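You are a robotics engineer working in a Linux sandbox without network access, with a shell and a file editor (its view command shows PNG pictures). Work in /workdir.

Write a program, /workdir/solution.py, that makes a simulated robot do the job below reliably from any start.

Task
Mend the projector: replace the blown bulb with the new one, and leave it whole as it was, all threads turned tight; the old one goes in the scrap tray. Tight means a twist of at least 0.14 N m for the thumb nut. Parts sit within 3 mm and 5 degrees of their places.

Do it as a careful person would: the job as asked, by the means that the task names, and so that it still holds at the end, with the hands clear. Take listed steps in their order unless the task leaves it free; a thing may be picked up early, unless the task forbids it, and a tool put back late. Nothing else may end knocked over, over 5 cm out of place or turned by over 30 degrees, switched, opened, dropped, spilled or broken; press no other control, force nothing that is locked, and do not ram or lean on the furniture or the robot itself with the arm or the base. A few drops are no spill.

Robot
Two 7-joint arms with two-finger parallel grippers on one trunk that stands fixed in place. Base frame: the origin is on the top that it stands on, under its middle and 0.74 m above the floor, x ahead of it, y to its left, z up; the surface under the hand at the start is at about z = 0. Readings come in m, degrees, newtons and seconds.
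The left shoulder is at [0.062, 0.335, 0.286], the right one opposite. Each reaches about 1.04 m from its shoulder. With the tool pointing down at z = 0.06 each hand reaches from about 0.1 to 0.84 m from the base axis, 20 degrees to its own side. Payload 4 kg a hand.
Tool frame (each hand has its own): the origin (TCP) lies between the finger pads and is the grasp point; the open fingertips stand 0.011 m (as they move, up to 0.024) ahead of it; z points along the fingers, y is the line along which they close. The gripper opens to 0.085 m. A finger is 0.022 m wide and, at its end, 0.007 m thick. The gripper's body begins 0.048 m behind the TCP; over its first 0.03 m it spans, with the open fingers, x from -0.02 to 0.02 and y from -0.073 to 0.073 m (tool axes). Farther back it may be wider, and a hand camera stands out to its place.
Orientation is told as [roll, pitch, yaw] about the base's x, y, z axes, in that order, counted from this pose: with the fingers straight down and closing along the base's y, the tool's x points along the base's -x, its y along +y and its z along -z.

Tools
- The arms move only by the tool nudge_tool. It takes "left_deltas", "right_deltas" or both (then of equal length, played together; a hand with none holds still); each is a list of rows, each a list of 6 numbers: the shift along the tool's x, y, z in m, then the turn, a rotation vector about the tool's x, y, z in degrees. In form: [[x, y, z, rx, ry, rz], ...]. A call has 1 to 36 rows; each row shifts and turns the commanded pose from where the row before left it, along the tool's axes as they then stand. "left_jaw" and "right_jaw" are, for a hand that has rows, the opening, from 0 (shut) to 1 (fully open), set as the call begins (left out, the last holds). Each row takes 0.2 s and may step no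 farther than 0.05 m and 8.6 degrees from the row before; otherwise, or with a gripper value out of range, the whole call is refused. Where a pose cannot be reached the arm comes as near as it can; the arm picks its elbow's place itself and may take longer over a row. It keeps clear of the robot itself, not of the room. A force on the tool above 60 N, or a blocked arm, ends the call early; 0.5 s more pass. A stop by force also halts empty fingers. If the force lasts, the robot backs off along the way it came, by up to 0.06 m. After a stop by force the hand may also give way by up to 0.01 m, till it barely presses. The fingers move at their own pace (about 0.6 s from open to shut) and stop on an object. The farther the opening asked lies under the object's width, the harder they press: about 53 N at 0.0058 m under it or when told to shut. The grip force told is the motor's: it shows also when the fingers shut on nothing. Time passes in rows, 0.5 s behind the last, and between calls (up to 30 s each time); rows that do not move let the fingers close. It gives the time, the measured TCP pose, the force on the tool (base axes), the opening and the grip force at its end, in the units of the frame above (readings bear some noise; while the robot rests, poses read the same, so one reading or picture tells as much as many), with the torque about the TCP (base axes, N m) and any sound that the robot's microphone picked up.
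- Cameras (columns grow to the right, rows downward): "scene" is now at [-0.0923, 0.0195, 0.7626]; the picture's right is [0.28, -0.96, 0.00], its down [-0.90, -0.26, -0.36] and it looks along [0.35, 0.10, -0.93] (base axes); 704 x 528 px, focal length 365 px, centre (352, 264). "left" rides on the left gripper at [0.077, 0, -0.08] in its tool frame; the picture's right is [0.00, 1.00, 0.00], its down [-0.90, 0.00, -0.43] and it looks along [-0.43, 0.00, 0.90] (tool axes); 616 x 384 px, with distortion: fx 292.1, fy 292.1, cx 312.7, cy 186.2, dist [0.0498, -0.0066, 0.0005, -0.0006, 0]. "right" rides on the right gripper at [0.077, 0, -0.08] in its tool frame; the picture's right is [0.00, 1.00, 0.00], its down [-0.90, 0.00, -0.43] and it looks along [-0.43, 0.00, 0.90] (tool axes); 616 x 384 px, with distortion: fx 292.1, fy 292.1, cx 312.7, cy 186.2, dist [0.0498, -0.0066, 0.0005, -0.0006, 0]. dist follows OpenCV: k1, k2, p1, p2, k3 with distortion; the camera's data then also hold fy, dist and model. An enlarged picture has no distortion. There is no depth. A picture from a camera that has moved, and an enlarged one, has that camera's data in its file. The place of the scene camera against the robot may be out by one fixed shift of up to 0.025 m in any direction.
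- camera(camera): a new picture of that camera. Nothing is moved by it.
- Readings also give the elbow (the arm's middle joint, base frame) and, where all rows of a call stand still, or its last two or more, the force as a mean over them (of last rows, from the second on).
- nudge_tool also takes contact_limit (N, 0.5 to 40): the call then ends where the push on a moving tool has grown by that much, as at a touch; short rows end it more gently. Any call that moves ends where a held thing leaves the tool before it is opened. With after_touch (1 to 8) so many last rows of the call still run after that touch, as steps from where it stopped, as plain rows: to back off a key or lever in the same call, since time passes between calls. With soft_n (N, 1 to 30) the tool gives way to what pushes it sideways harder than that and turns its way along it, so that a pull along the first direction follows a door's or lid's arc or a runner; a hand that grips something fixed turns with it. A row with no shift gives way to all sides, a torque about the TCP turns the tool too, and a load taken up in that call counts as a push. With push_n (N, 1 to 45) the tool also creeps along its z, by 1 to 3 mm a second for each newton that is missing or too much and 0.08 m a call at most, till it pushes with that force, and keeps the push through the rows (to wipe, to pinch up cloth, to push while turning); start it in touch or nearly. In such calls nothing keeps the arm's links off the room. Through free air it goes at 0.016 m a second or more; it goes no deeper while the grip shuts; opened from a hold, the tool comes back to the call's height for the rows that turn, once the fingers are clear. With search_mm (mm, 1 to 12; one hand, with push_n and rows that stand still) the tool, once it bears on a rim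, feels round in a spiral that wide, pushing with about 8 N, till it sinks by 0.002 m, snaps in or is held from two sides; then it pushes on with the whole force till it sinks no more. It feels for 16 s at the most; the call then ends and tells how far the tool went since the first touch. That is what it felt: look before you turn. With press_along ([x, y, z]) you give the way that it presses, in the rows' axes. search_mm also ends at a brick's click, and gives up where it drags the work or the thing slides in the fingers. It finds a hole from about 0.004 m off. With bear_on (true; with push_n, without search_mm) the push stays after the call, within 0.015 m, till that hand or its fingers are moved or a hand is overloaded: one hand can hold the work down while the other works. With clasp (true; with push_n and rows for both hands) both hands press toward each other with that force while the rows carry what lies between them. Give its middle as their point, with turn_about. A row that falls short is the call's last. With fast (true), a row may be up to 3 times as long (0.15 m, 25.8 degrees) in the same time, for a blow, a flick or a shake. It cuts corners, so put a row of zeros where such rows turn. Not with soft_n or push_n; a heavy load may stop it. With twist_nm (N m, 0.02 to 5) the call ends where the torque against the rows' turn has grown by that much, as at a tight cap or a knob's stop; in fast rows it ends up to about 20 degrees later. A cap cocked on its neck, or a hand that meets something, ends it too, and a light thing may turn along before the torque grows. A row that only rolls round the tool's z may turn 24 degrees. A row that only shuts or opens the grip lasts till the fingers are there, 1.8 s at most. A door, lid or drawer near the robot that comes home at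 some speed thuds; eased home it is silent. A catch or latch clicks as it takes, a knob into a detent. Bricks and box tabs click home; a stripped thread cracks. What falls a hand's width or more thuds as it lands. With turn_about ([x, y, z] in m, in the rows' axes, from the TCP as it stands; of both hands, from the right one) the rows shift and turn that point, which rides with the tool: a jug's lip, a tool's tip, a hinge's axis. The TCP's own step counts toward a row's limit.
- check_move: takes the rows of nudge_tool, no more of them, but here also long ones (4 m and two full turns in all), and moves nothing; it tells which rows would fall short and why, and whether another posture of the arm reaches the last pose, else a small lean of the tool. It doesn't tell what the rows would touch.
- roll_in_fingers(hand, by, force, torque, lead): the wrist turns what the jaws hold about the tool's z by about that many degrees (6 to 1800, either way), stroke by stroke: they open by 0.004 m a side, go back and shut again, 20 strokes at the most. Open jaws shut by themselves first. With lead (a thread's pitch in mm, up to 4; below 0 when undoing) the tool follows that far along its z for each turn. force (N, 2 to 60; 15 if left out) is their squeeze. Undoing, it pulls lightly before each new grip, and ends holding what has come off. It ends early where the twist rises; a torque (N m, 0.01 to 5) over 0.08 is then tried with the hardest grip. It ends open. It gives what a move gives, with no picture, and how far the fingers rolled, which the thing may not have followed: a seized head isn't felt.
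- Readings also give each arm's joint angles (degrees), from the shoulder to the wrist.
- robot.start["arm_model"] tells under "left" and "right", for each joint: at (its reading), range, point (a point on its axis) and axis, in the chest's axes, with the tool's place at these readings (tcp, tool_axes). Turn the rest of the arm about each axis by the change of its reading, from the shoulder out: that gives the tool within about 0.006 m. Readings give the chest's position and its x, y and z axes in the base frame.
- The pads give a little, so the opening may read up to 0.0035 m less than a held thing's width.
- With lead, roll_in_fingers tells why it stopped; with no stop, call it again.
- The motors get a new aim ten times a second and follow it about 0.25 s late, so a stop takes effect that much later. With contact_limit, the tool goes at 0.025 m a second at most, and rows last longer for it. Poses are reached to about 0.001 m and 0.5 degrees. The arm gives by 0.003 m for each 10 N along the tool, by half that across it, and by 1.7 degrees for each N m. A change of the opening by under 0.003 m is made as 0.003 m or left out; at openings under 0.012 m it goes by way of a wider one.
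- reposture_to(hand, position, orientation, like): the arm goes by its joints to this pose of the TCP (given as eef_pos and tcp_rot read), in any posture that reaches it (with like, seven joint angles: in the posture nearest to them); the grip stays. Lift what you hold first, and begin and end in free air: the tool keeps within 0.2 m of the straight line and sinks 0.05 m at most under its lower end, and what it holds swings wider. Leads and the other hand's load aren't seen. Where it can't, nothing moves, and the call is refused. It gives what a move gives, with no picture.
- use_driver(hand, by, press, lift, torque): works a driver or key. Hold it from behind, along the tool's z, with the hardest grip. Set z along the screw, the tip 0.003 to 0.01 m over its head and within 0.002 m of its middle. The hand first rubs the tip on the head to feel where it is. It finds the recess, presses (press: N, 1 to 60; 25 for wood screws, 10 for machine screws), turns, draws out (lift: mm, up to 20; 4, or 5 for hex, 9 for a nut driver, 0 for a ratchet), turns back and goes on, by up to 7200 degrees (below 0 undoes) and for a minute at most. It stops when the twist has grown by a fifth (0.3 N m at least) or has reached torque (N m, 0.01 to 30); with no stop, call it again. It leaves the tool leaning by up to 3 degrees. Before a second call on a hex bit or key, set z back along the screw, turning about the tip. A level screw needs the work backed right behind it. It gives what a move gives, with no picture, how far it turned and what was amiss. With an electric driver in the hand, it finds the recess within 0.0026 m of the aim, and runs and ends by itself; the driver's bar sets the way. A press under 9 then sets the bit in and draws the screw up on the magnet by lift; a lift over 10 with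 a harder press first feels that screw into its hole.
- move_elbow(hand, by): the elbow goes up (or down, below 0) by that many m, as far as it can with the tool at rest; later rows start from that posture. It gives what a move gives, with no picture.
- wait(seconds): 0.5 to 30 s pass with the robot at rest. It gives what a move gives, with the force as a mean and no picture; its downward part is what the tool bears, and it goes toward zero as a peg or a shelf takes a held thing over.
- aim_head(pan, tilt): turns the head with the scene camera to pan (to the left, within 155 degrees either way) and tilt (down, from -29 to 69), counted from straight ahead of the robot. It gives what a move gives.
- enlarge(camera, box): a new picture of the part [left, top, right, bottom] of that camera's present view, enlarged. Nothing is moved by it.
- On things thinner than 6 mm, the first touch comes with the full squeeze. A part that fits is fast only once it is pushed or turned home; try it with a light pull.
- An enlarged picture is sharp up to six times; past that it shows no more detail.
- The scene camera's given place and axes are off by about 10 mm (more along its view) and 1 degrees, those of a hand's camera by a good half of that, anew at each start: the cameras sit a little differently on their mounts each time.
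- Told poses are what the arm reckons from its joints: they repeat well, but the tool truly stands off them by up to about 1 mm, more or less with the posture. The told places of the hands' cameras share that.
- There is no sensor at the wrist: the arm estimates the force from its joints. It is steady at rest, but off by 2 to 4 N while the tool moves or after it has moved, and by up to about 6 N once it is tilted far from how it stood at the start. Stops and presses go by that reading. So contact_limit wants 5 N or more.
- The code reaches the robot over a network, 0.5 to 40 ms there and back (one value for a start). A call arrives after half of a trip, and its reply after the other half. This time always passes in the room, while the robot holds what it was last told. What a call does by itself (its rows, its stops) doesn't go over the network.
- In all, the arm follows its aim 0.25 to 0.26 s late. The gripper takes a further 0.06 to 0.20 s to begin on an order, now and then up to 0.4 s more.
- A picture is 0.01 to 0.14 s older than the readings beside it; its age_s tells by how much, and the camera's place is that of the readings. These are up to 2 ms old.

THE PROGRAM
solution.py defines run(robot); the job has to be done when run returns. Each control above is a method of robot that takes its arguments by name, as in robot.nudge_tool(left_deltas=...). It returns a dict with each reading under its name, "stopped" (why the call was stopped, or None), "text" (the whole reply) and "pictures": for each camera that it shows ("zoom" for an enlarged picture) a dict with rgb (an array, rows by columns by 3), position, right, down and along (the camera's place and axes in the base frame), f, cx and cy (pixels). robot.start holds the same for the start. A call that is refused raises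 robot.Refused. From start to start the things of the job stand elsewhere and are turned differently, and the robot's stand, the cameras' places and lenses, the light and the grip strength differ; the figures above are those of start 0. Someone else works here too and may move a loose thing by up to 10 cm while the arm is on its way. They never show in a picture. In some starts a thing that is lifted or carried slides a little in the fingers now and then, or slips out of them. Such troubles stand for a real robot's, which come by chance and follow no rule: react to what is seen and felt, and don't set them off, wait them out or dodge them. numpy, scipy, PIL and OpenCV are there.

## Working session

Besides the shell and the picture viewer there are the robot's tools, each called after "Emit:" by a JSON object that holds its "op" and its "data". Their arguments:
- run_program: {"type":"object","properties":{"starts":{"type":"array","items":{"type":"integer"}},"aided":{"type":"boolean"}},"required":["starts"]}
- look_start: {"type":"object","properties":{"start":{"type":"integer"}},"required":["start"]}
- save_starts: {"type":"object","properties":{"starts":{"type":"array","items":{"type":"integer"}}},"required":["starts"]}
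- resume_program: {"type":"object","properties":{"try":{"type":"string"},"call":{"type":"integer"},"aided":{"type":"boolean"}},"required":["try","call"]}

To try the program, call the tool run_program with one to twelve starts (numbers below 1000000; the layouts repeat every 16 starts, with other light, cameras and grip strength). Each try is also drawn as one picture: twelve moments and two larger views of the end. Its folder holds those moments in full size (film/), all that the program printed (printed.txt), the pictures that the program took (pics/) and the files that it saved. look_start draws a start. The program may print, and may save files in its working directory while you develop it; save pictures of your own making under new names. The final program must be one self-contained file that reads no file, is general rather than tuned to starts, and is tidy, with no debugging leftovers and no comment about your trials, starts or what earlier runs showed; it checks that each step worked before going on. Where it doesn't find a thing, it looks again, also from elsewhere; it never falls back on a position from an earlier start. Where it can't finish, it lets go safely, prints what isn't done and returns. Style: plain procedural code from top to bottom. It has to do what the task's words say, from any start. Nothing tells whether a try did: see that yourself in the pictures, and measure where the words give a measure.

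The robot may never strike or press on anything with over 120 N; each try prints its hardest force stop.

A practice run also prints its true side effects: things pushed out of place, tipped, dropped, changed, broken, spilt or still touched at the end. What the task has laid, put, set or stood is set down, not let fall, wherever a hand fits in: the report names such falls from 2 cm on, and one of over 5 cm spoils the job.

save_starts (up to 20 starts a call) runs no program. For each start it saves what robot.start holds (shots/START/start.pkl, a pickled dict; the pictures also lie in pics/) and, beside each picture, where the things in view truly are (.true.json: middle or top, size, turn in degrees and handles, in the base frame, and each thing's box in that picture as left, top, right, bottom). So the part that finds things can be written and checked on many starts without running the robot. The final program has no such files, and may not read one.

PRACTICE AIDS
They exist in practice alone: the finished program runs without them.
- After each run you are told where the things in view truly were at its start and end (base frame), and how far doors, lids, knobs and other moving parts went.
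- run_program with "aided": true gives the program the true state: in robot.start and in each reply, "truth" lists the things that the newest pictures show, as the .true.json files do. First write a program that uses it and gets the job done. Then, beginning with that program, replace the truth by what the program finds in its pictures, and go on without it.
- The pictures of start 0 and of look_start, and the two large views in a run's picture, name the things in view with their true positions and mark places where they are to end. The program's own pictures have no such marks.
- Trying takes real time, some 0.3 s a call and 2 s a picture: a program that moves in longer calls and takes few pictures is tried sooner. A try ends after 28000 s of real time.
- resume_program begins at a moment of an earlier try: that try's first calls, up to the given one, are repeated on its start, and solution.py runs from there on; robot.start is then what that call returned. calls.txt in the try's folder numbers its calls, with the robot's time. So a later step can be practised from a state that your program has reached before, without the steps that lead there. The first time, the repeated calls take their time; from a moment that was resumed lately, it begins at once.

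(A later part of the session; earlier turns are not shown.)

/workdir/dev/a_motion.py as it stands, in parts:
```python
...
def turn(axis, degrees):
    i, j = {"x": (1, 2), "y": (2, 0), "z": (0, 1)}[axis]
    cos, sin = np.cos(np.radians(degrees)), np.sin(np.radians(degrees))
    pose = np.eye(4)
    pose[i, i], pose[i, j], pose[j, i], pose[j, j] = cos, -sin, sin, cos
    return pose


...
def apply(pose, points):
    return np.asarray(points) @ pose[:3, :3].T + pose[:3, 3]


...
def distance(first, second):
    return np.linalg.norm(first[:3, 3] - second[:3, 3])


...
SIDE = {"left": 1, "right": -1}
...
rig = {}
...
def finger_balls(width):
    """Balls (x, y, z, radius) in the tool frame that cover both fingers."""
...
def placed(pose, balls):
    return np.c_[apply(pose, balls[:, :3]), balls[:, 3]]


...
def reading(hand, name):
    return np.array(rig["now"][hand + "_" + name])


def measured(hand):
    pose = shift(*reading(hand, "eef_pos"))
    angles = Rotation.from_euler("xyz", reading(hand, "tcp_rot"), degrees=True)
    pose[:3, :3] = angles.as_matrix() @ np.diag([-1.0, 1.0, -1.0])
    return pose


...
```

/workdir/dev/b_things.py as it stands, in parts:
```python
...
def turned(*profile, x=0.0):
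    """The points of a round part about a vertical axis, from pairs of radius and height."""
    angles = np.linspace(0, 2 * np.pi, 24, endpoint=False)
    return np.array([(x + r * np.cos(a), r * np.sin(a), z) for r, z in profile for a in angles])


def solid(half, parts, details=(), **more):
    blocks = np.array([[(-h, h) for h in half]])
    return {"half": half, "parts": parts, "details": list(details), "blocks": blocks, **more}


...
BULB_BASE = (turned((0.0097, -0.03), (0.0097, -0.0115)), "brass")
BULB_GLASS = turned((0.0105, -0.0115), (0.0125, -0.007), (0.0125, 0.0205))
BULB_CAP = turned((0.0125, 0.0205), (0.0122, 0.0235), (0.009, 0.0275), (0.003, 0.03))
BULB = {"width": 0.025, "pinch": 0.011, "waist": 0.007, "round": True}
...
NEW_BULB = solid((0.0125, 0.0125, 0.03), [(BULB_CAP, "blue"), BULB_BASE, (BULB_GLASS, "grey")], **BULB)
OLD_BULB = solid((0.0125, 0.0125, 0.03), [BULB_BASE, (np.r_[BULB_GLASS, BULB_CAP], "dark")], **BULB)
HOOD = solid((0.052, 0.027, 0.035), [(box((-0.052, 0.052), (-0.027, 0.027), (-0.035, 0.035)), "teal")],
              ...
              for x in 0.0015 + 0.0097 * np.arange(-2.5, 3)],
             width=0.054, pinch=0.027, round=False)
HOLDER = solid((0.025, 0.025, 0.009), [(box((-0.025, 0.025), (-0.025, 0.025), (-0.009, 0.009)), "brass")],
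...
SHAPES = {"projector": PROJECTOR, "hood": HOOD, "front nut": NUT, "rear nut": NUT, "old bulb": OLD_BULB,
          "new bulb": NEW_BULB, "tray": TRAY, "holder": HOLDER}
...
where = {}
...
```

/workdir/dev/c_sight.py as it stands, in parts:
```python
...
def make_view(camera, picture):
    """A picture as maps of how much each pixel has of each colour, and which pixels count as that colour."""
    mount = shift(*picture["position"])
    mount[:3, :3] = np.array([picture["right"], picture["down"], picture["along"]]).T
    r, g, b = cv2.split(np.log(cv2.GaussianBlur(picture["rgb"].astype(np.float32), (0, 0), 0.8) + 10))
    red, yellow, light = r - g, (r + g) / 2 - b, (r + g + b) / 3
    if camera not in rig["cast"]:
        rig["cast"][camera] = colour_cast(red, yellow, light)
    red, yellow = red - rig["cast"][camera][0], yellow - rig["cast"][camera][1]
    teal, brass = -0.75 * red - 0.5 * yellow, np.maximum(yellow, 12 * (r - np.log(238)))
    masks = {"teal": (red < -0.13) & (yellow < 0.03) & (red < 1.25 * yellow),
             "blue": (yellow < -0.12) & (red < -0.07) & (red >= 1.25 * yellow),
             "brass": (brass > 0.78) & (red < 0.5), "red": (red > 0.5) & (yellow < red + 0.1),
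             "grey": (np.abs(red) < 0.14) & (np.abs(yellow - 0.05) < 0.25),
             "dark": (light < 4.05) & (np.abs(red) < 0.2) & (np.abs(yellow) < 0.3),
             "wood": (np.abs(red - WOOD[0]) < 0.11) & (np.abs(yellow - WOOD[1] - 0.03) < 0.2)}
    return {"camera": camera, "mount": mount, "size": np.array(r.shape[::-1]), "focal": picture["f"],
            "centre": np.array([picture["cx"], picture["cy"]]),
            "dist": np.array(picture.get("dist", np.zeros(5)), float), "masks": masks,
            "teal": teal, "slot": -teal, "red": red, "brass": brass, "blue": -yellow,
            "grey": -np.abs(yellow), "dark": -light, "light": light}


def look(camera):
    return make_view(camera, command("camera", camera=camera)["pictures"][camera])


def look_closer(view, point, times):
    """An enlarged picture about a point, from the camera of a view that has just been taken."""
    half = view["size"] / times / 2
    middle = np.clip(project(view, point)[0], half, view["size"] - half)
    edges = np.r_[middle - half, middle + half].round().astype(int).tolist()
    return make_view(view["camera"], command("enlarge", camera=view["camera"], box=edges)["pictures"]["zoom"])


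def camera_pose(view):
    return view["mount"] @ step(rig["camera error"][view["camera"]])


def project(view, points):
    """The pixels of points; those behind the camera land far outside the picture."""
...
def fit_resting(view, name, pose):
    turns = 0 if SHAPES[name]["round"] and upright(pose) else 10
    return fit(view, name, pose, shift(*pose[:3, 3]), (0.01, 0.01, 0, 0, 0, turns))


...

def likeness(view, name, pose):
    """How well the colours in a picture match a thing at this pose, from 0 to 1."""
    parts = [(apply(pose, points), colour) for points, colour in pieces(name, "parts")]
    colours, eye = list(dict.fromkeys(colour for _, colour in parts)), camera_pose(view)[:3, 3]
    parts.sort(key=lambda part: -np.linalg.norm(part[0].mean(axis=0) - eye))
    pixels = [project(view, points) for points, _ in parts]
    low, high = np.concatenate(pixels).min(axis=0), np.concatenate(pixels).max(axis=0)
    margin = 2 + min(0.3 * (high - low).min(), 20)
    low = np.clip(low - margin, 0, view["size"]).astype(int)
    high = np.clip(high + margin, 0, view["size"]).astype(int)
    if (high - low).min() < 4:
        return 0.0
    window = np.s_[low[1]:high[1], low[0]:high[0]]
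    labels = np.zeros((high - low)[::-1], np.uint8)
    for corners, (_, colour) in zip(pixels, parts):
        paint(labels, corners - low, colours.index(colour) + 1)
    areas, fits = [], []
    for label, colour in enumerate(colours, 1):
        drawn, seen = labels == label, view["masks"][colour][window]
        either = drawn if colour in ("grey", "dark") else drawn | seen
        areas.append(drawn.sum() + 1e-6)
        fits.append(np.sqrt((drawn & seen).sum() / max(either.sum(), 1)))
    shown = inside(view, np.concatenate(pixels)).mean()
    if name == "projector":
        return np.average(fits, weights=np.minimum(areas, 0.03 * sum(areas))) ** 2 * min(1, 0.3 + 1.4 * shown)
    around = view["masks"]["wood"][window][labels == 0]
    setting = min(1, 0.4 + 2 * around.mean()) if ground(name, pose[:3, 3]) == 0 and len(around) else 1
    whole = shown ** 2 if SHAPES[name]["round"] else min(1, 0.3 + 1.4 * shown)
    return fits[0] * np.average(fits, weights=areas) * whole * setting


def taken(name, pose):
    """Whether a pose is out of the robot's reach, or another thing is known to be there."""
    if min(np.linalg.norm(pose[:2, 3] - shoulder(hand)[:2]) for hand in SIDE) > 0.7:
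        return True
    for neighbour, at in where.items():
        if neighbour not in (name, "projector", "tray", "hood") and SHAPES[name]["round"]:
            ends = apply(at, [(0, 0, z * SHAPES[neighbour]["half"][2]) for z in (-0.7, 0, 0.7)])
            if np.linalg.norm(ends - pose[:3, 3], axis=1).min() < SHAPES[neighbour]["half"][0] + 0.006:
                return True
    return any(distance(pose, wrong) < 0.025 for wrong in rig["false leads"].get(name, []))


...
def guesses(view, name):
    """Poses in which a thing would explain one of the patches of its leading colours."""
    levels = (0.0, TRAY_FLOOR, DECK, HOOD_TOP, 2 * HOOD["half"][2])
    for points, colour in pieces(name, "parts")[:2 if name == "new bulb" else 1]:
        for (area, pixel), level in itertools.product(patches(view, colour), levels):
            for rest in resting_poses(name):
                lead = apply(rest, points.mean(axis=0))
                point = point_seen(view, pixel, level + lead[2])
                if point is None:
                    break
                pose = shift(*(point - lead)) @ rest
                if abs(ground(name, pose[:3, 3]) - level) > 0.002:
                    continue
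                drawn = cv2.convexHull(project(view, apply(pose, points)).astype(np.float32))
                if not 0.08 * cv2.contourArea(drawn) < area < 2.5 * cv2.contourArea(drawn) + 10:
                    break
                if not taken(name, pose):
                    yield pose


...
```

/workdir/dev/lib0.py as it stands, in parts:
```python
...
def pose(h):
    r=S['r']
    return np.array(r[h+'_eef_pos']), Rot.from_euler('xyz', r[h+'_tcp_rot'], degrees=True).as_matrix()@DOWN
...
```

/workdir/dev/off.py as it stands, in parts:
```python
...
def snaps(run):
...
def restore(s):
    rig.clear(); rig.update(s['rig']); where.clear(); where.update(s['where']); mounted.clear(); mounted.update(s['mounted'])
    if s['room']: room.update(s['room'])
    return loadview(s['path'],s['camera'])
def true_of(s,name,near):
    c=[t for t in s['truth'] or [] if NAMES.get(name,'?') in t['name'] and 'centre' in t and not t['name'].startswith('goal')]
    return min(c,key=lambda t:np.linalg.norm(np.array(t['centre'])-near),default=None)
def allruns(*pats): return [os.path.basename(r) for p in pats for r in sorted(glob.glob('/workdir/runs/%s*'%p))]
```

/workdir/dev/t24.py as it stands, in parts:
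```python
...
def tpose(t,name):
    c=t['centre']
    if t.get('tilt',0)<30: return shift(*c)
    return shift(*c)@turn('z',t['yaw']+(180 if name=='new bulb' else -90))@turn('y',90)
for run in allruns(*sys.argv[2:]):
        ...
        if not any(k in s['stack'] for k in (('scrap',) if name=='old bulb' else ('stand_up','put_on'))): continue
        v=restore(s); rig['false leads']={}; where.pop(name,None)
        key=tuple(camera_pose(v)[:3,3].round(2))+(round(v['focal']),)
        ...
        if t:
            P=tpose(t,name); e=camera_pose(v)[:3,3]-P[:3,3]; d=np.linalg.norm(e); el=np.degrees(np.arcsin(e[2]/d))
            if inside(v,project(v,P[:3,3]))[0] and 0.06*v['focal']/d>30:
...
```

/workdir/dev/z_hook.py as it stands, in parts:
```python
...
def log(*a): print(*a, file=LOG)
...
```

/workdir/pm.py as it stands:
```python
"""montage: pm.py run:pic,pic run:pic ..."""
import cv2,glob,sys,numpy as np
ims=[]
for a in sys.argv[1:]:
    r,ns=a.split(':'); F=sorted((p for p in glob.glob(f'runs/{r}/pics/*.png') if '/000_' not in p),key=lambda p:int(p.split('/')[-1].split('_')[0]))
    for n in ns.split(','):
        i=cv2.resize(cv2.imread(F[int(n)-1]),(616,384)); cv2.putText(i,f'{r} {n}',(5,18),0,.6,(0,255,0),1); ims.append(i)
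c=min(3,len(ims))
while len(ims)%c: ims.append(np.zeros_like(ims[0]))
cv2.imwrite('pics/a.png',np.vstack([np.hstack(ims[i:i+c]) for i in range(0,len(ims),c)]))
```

```bash
cd /workdir && grep -n -B3 -A6 "roll_in_fingers" runs/017_start0/solution.py | cut -c1-170 | head -50; for r in runs/017_*; do tail -n 7 $r/log.txt | sed -E 's/ q\[[^]]*\]//' | cut -c1-330 | grep -v -E "twist_felt|set_jaws"; done | head -30
```

```text
1679-    for tw, per in ((0.15, 4), (0.25, 4), (0.25, 12), (0.35, 4)):
1680-        loosen(); spin(hand, -60); set_jaws(hand, 0); Y('grip', hand); spin(hand, 95, per_row=per, twist_nm=tw); Y('tw%.2f/%d' % (tw, per), hand)
1681-    loosen()
1682:    command('roll_in_fingers', hand=hand, by=150, force=15, torque=0.2, lead=1); Y('roll', hand)
1683-    rig['aim'][hand] = measured(hand)
1684-    back(); spin(hand, -60); set_jaws(hand, 0); spin(hand, 120); Y('hardslip', hand); back(); Y('end', hand)
1685-    move(hand, raised(aim(hand), 0.06))
1686-def cal1(): calibrate(turning_room('front nut')[0])
1687-STEPS[:] = [('a', survey), ('b', cal1), ('c', experiment)]
1688-def attempt(action, *a):
                err [0.5, 4.7, -0.3, -0.2, -0.0, -0.7]
 201.5 experiment>back l [131.4, 8.7, 173.2] [0.3, 0.0, 131.7] F[-7, -5, -4] M-0.02 w31.3 g3  
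                err [2.6, 0.5, 0.9, -0.3, 0.0, 0.7]
NUT end        hand -48.3 nut -113.0 z 0.155 M [0.01, -0.07, -0.02] F [-7.0, -5.0, -4.0] g3 w31.3 | None []
 202.6 experiment l [134.4, 10.3, 234.0] [-0.1, 0.2, 131.7] F[0, 0, -2] M-0.02 w30.4 g0  
                err [3.4, -2.9, 0.1, 0.1, 0.2, 0.7]
                err [0.2, 0.2, -0.4, 0.1, -0.2, -0.4]
 198.1 experiment>back r [169.8, 89.4, 173.6] [0.4, 0.0, -115.0] F[0, 0, 2] M0.12 w30.5 g0  
                err [-0.0, -0.4, 0.5, -0.4, 0.0, 0.3]
NUT end        hand 65.0 nut 68.0 z 0.155 M [-0.18, 0.1, 0.12] F [0.0, 0.0, 2.0] g0 w30.5 | None []
 199.0 experiment r [170.0, 89.5, 234.0] [0.4, 0.1, -115.0] F[1, 0, 0] M-0.02 w30.5 g0  
                err [0.1, -0.2, 0.1, -0.4, 0.1, 0.3]
                err [-0.3, -0.6, -0.1, -0.0, 0.0, -0.1]
 190.9 experiment>back l [220.5, -59.1, 174.3] [0.1, 0.0, 92.9] F[1, -1, 0] M-0.30 w30.5 g0  
                err [-0.3, 0.6, -0.2, -0.1, 0.0, -0.4]
NUT end        hand -87.1 nut 71.0 z 0.155 M [0.28, 0.23, -0.3] F [1.0, -1.0, 0.0] g0 w30.5 | None []
 191.8 experiment l [221.2, -58.5, 234.1] [0.1, 0.1, 92.9] F[1, -2, -1] M-0.33 w30.5 g0  
                err [-0.9, -0.1, 0.0, -0.1, 0.1, -0.4]
                err [-0.5, -0.0, -0.4, 0.1, -0.1, -0.1]
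 198.9 experiment>back r [219.7, 139.2, 173.8] [0.1, -0.2, -118.5] F[-2, 1, -1] M0.10 w30.4 g0  
                err [-0.1, 0.1, 0.3, -0.1, -0.2, -0.3]
NUT end        hand 61.5 nut 70.0 z 0.155 M [-0.02, -0.21, 0.1] F [-2.0, 1.0, -1.0] g0 w30.4 | None []
 200.0 experiment r [219.3, 139.4, 234.0] [0.1, -0.1, -118.7] F[-1, 1, 1] M-0.04 w30.4 g0  
                err [-0.1, -0.3, 0.1, -0.1, -0.1, -0.1]
```

```bash
cd /workdir && for r in runs/017_*; do echo $r; grep -E "^NUT" $r/log.txt | tail -n 9 | cut -c1-380 | grep -E -B1 "NUT (roll|hardslip)"; done; sed -n '/^def experiment/,/^def cal1/p' runs/017_start0/solution.py | head -24 | cut -c1-200
```

```text
runs/017_start0
NUT loosened   hand 22.4 nut 35.0 z 0.156 M [0.33, 0.01, -0.2] F [6.0, 17.0, 4.0] g52 w21.2 | None []
NUT roll       hand -118.0 nut -104.0 z 0.155 M [0.11, -0.06, -0.04] F [0.0, -0.0, -1.0] g0 w31.9 | the twist at the wrist rose to the torque asked for ['fingers rolled: 114.0', 'strokes: 3', 'stopped: the twist at the wrist rose to the torque asked for']
NUT hardslip   hand -106.9 nut -113.0 z 0.155 M [0.03, 0.3, 0.27] F [-9.0, -0.0, 1.0] g53 w21.6 | None []
runs/017_start5
NUT loosened   hand 135.5 nut 151.0 z 0.156 M [-0.13, 0.0, 0.04] F [-0.0, 0.0, 3.0] g43 w21.3 | None []
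NUT roll       hand -5.2 nut 75.0 z 0.155 M [0.02, -0.08, 0.03] F [-1.0, -1.0, 1.0] g0 w32.0 | the twist at the wrist rose to the torque asked for ['fingers rolled: 69.0', 'strokes: 3', 'stopped: the twist at the wrist rose to the torque asked for']
NUT hardslip   hand 5.8 nut 68.0 z 0.155 M [-0.02, 0.16, 0.24] F [-3.0, 1.0, 1.0] g43 w22.0 | None []
runs/017_start7
NUT loosened   hand -17.6 nut -126.0 z 0.156 M [-0.07, 0.21, -0.11] F [-2.0, -1.0, -1.0] g42 w21.6 | None []
NUT roll       hand -178.1 nut 80.0 z 0.155 M [0.2, 0.01, -0.29] F [-1.0, -2.0, -1.0] g0 w32.5 | the twist at the wrist rose to the torque asked for ['fingers rolled: 115.0', 'strokes: 3', 'stopped: the twist at the wrist rose to the torque asked for']
NUT hardslip   hand -147.4 nut 71.0 z 0.155 M [0.04, 0.15, -0.23] F [-1.0, 1.0, -0.0] g43 w21.6 | None []
runs/017_start9
NUT loosened   hand 131.3 nut 145.0 z 0.156 M [-0.15, -0.19, -0.04] F [-2.0, 0.0, 1.0] g48 w21.2 | None []
NUT roll       hand 41.5 nut 86.0 z 0.155 M [-0.19, 0.08, -0.08] F [0.0, 1.0, 0.0] g0 w33.2 | the twist at the wrist rose to the torque asked for ['fingers rolled: 41.0', 'strokes: 2', 'stopped: the twist at the wrist rose to the torque asked for']
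NUT hardslip   hand 1.3 nut 70.0 z 0.155 M [-0.43, -0.1, -0.06] F [2.0, 2.0, 0.0] g48 w21.6 | None []
def experiment():
    name = 'front nut'; W = NUT['width']
    hand, low, high = turning_room(name)
    reach(name, lambda: (hand, W, nut_grip(name, (low + high) / 2)))
    mid = aim(hand)
    def back():
        set_jaws(hand, W + 0.009); rig['aim'][hand] = measured(hand); move(hand, mid)
    Y('start', hand)
    for i in range(6): spin(hand, 5); Y('open+', hand)
    back(); set_jaws(hand, 0); Y('grip', hand)
    for i in range(10): spin(hand, -3); Y('undo', hand)
    for i in range(16): spin(hand, 3); Y('tighten', hand)
    command('wait', seconds=2); Y('waited', hand)
    def loosen():
        back(); Y('opened', hand); set_jaws(hand, 0); spin(hand, -70); Y('loosened', hand); back()
    loosen(); spin(hand, -60); set_jaws(hand, W - 0.004); spin(hand, 160); Y('soft', hand)
    for tw, per in ((0.15, 4), (0.25, 4), (0.25, 12), (0.35, 4)):
        loosen(); spin(hand, -60); set_jaws(hand, 0); Y('grip', hand); spin(hand, 95, per_row=per, twist_nm=tw); Y('tw%.2f/%d' % (tw, per), hand)
    loosen()
    command('roll_in_fingers', hand=hand, by=150, force=15, torque=0.2, lead=1); Y('roll', hand)
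    rig['aim'][hand] = measured(hand)
    back(); spin(hand, -60); set_jaws(hand, 0); spin(hand, 120); Y('hardslip', hand); back(); Y('end', hand)
    move(hand, raised(aim(hand), 0.06))
def cal1(): calibrate(turning_room('front nut')[0])
```

```bash
cd /workdir && cp -r dev dev_bak2 && python - <<'E'
import re
p='dev/c_sight.py'; s=open(p).read()
s=s.replace('''             "dark": (light < 4.05) & (np.abs(red) < 0.2) & (np.abs(yellow) < 0.3),''','''             "dark": (light < 4.5) & (np.abs(red) < 0.2) & (np.abs(yellow) < 0.3),''')
s=s.replace('''    return {"camera": camera, "mount": mount, "size": np.array(r.shape[::-1]), "focal": picture["f"],''','''    view = {"camera": camera, "mount": mount, "size": np.array(r.shape[::-1]), "focal": picture["f"],''')
s=s.replace('''            "grey": -np.abs(yellow), "dark": -light, "light": light}
''','''            "grey": -np.abs(yellow), "dark": -light, "light": light}
    own = own_fingers(view)
    masks["dark"][own] = masks["grey"][own] = False
    return view


def own_fingers(view):
    """The pixels that may show the robot's fingers, which are dark and grey too."""
    canvas, eye = np.zeros(view["size"][::-1], np.uint8), camera_pose(view)
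    for hand in SIDE:
        for ball in placed(measured(hand), finger_balls(reading(hand, "gripper_width"))):
            depth = (ball[:3] - eye[:3, 3]) @ eye[:3, 2]
            if depth > 1.5 * ball[3]:
                middle = project(view, ball[:3])[0].astype(int).tolist()
                cv2.circle(canvas, middle, int(ball[3] * view["focal"] / depth), 1, -1)
    return canvas > 0
''')
s=s.replace('''        either = drawn if colour in ("grey", "dark") else drawn | seen''','''        either = drawn if colour == "grey" else drawn | seen''')
s=s.replace('''    return fits[0] * np.average(fits, weights=areas) * whole * setting''','''    return np.exp(2 * np.average(np.log(np.maximum(fits, 0.03)), weights=np.sqrt(areas))) * whole * setting''')
s=s.replace('''    return any(distance(pose, wrong) < 0.025 for wrong in rig["false leads"].get(name, []))''','''    return sum(distance(pose, wrong) < 0.025 for wrong in rig["false leads"].get(name, [])) > 1''')
s=s.replace('''    for neighbour, at in where.items():
        if neighbour not in (name, "projector", "tray", "hood") and SHAPES[name]["round"]:
            ends = apply(at, [(0, 0, z * SHAPES[neighbour]["half"][2]) for z in (-0.7, 0, 0.7)])
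            if np.linalg.norm(ends - pose[:3, 3], axis=1).min() < SHAPES[neighbour]["half"][0] + 0.006:
                return True''','''    for neighbour, at in where.items():
        if neighbour not in (name, "projector", "tray", "hood") and SHAPES[name]["round"]:
            if cdist(spine(neighbour, at), spine(name, pose)).min() < SHAPES[neighbour]["half"][0] + 0.004:
                return True''')
s=s.replace('''def taken(name, pose):''','''def spine(name, pose):
    return apply(pose, [(0, 0, z * SHAPES[name]["half"][2]) for z in (-0.7, 0, 0.7)])


def taken(name, pose):''')
open(p,'w').write(s)
p='dev/b_things.py'; s=open(p).read()
s=s.replace('''OLD_BULB = solid((0.0125, 0.0125, 0.03), [BULB_BASE, (np.r_[BULB_GLASS, BULB_CAP], "dark")], **BULB)''','''OLD_BULB = solid((0.0125, 0.0125, 0.03), [BULB_BASE, (np.r_[turned((0.0105, -0.0115)), BULB_CAP], "dark")], **BULB)''')
s=s.replace("width=0.054, pinch=0.027","width=0.054, pinch=0.013")
open(p,'w').write(s)
p='dev/t24.py'; s=open(p).read()
s=s.replace("(180 if name=='new bulb' else -90))@turn('y',90)","(180 if name=='new bulb' else -90))@turn('y',90)")
s=s.replace("P=tpose(t,name);","P=tpose(t,name); P=max([P,P@turn('x',180)],key=lambda p:likeness(v,name,p));")
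s=s.replace("        v=restore(s);","        if s['camera']=='scene': continue\n        v=restore(s);")
open(p,'w').write(s)
E
time python dev/t24.py 'old bulb' 018
```

```text
117 true; hist [10  5  9  8 15 48 22  0  0  0] high views [ 4  0  1  1  1 18 16  0  0  0] FP [0.4  0.4  0.38]
real	0m35.618s
user	0m35.361s
sys	0m0.375s
```

View /workdir/pics/a.png

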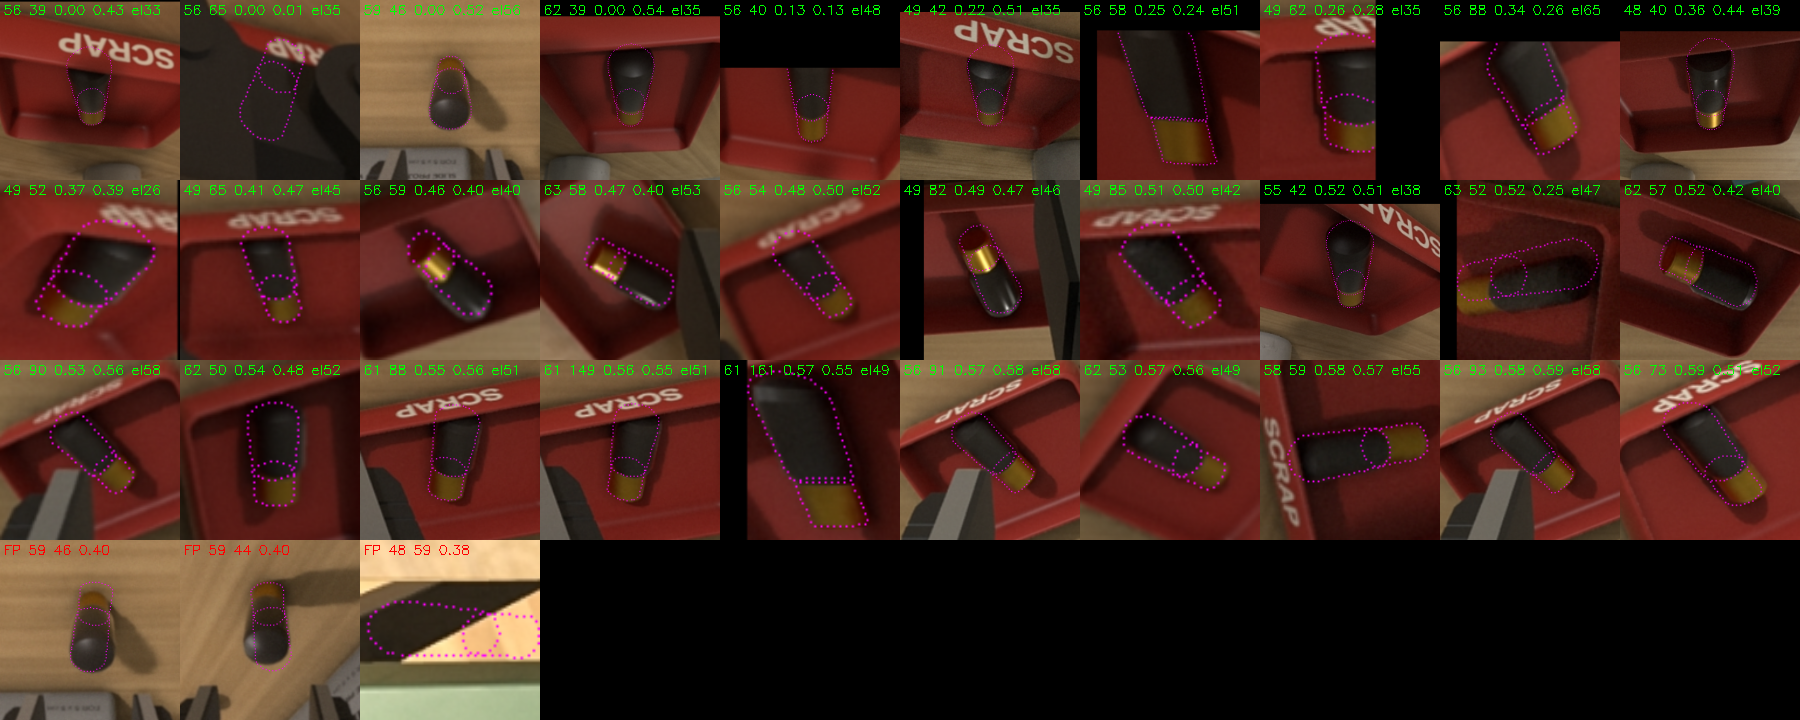

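```bash
cd /workdir && python - <<'E'
p='dev/c_sight.py'; s=open(p).read()
s=s.replace('''(light < 4.5) & (np.abs(red) < 0.2) & (np.abs(yellow) < 0.3),''','''(light < 4.5) & (np.abs(red - 0.1) < 0.3) & (np.abs(yellow) < 0.3),''')
s=s.replace('''[:2 if name == "new bulb" else 1]''','''[:2 if "bulb" in name else 1]''')
open(p,'w').write(s)
E
(python dev/t24.py 'old bulb' 018; cp pics/a.png pics/b.png) ; python dev/t24.py 'new bulb' 018
```

```text
117 true; hist [11  1  4  8 11 28 50  4  0  0] high views [ 2  0  0  1  2  5 27  4  0  0] FP [0.49 0.41 0.4  0.38 0.35 0.34]
75 true; hist [ 1  0  0  2  6  3  4 13 45  1] high views [ 0  0  0  2  6  2  4  8 25  1] FP [0.42 0.36 0.36 0.36 0.36 0.35 0.35]
```

View /workdir/pics/a.png

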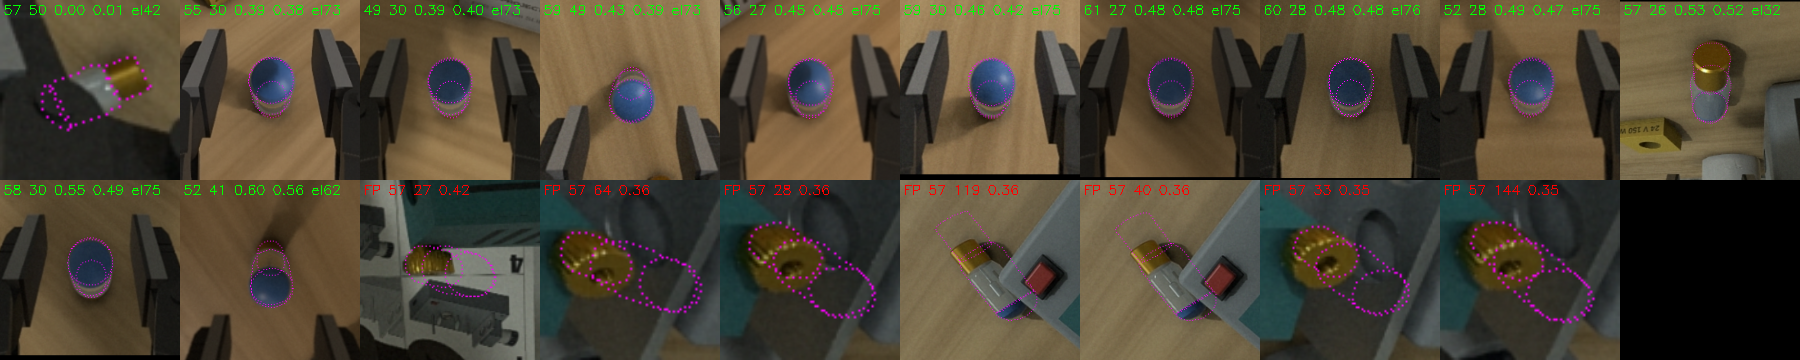

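```bash
cd /workdir && python - <<'E'
p='dev/c_sight.py'; s=open(p).read()
s=s.replace('''    return np.exp(2 * np.average(np.log(np.maximum(fits, 0.03)), weights=np.sqrt(areas))) * whole * setting''','''    fits = np.maximum(fits, [0.5 if colour == "grey" else 0.02 for colour in colours])
    return np.exp(2 * np.average(np.log(fits), weights=areas)) * whole * setting''')
open(p,'w').write(s)
E
(python dev/t24.py 'old bulb' 018; cp pics/a.png pics/b.png) &  python dev/t24.py 'new bulb' 018; wait
cat > dev/t25.py <<'E'
for f in ('a_motion','b_things','c_sight','d_plan','off'): exec(open('/workdir/dev/'+f+'.py').read())
out={}
for run in allruns(*sys.argv[1:]):
    L=open('/workdir/runs/%s/log.txt'%run).read().split('\n'); S={s['n']:s for s in snaps(run)}; n=0
    for l in L:
        m=re.match(r'   pic (\d+)',l)
        if m: n=int(m.group(1))
        m=re.match(r'      sight (.*) moved',l) or re.match(r"!!! TROUBLE the (.*) isn't where",l)
        if m and n in S and m.group(1) not in S[n]['mounted'] and m.group(1) in S[n]['where']:
            name=m.group(1); v=restore(S[n]); p=fit_resting(v,name,where[name]); t=true_of(S[n],name,p[:3,3])
            ok=t and np.linalg.norm(p[:2,3]-t['centre'][:2])<0.005
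            out.setdefault((name.split()[-1] if 'nut' in name else name,bool(ok)),[]).append((round(likeness(v,name,p),2),run[9:]+':%d'%n))
for k in sorted(out):
    a=sorted(out[k]); print(k,len(a),[(float(x),y) for x,y in (a[:4] if k[1] else a[-4:])],'median',a[len(a)//2][0])
E
python dev/t25.py 018
```

```text
75 true; hist [ 1  0  0  0  0  0  5 10 41 18] high views [ 0  0  0  0  0  0  5 10 23 10] FP [0.63 0.62 0.61 0.61 0.6  0.48 0.39 0.38 0.36 0.36 0.33]
117 true; hist [ 9  1  5  5 14 31 45  7  0  0] high views [ 2  0  0  1  2  6 24  6  0  0] FP [0.49 0.42 0.41 0.37 0.36 0.36 0.35 0.34 0.34 0.33 0.33 0.33]
('hood', False) 1 [(0.06, '60:48')] median 0.06
('hood', True) 26 [(0.79, '55:39'), (0.79, '63:38'), (0.8, '55:45'), (0.8, '63:71')] median 0.85
('new bulb', False) 6 [(0.27, '57:142'), (0.27, '57:62'), (0.39, '52:23'), (0.88, '48:25')] median 0.27
('new bulb', True) 49 [(0.63, '52:41'), (0.67, '61:181'), (0.68, '60:41'), (0.7, '49:30')] median 0.86
('nut', True) 34 [(0.81, '62:33'), (0.82, '49:36'), (0.82, '60:34'), (0.83, '56:30')] median 0.85
('old bulb', False) 23 [(0.49, '49:42'), (0.49, '52:40'), (0.5, '58:43'), (0.58, '63:41')] median 0.01
('old bulb', True) 4 [(0.42, '59:43'), (0.51, '59:46'), (0.62, '55:42'), (0.7, '59:48')] median 0.62
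('tray', False) 1 [(0.21, '59:41')] median 0.21
('tray', True) 12 [(0.45, '59:47'), (0.5, '52:39'), (0.59, '60:39'), (0.91, '56:38')] median 0.93
```

```bash
cd /workdir && python dev/t24.py 'new bulb' 018 >/dev/null; cp pics/a.png pics/c.png; python pm.py 018_start59:41,47 018_start52:39; python -c "
import cv2,numpy as np
a=cv2.imread('pics/a.png');c=cv2.imread('pics/c.png')[:180]
cv2.imwrite('pics/a.png',np.vstack([a[:,:1800],c]))"
```

```text
(no output)
```

View /workdir/pics/a.png

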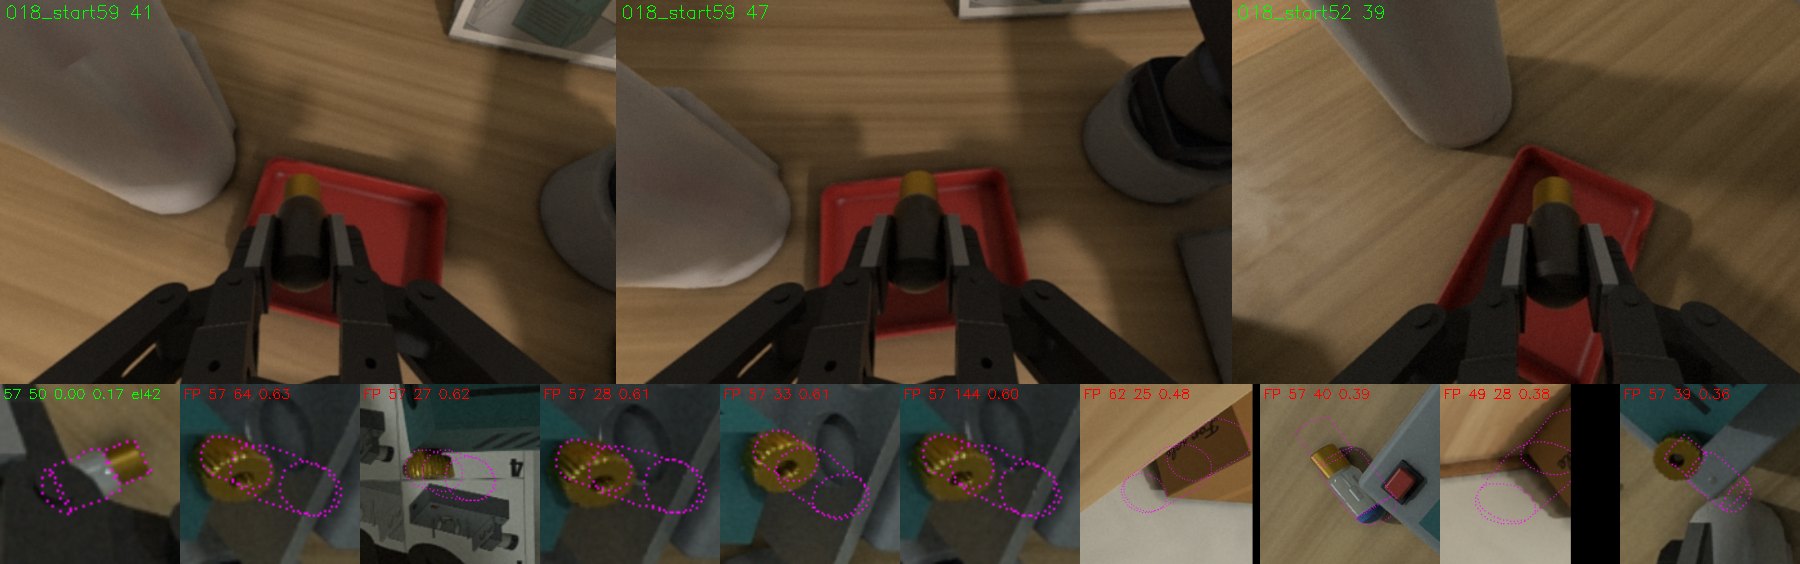

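```bash
cd /workdir && grep -E "tray" runs/018_start59/log.txt | grep -v "^ *[0-9]" | cut -c1-150 | head -8; python - <<'E'
p='dev/c_sight.py'; s=open(p).read()
s=s.replace('''    own = own_fingers(view)
    masks["dark"][own] = masks["grey"][own] = False
''','''    view["fingers"] = own_fingers(view)
    masks["dark"][view["fingers"]] = masks["grey"][view["fingers"]] = False
''')
s=s.replace('''def likeness(view, name, pose):
    """How well the colours in a picture match a thing at this pose, from 0 to 1."""''','''def likeness(view, name, pose, lead=0.15):
    """How well the colours in a picture match a thing at this pose, from 0 to 1.
    Its first colour counts for a share of at least lead, however little of it would show."""''')
s=s.replace('''    areas, fits = [], []
''','''    if not SHAPES[name]["round"]:
        labels[view["fingers"][window]] = len(colours) + 1
    areas, fits = [], []
''')
s=s.replace('''        drawn, seen = labels == label, view["masks"][colour][window]
''','''        drawn, seen = labels == label, view["masks"][colour][window] & (labels <= len(colours))
''')
s=s.replace('''    fits = np.maximum(fits, [0.5 if colour == "grey" else 0.02 for colour in colours])
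''','''    fits = np.maximum(fits, [0.5 if colour == "grey" else 0.02 for colour in colours])
    areas[0] = max(areas[0], lead * sum(areas))
''')
open(p,'w').write(s)
E
sed -i 's/round(likeness(v,name,p),2)/round(likeness(v,name,p,0),2)/' dev/t25.py; python dev/t24.py 'new bulb' 018 & python dev/t25.py 018; wait
```

```text
      seek tray left [ 0.108 -0.183  0.014]
      seek tray left [ 0.096 -0.206  0.014]
!!! TROUBLE the tray isn't where it was
      seek tray left None
      seek tray right [ 0.086 -0.185  0.014]
      TRUE seek tray true-mine mm [-0.6  0.1 -0. ] yaw 96.0 tilt 0 mine yaw 95 tilt 0
      sight tray moved [1.1 1.1 0.  0.  0.  0.7] like 0.45
      TRUE sight tray true-mine mm [ 0.5 -0.8 -0. ] yaw 96.0 tilt 0 mine yaw 96 tilt 0
('hood', False) 1 [(0.06, '60:48')] median 0.06
('hood', True) 26 [(0.79, '55:39'), (0.79, '63:38'), (0.8, '55:45'), (0.8, '63:71')] median 0.85
('new bulb', False) 6 [(0.27, '57:142'), (0.27, '57:62'), (0.39, '52:23'), (0.88, '48:25')] median 0.27
('new bulb', True) 49 [(0.63, '52:41'), (0.67, '61:181'), (0.68, '60:41'), (0.7, '49:30')] median 0.86
('nut', True) 34 [(0.81, '62:33'), (0.82, '49:36'), (0.82, '60:34'), (0.83, '56:30')] median 0.85
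('old bulb', False) 23 [(0.49, '49:42'), (0.49, '52:40'), (0.5, '58:43'), (0.58, '63:41')] median 0.01
('old bulb', True) 4 [(0.42, '59:43'), (0.51, '59:46'), (0.62, '55:42'), (0.7, '59:48')] median 0.62
('tray', False) 1 [(0.27, '59:41')] median 0.27
('tray', True) 12 [(0.67, '59:47'), (0.68, '52:39'), (0.72, '60:39'), (0.91, '56:38')] median 0.93
75 true; hist [ 1  0  0  1  0  0  6 12 54  1] high views [ 0  0  0  0  0  0  5 12 30  1] FP [0.39 0.39]
```

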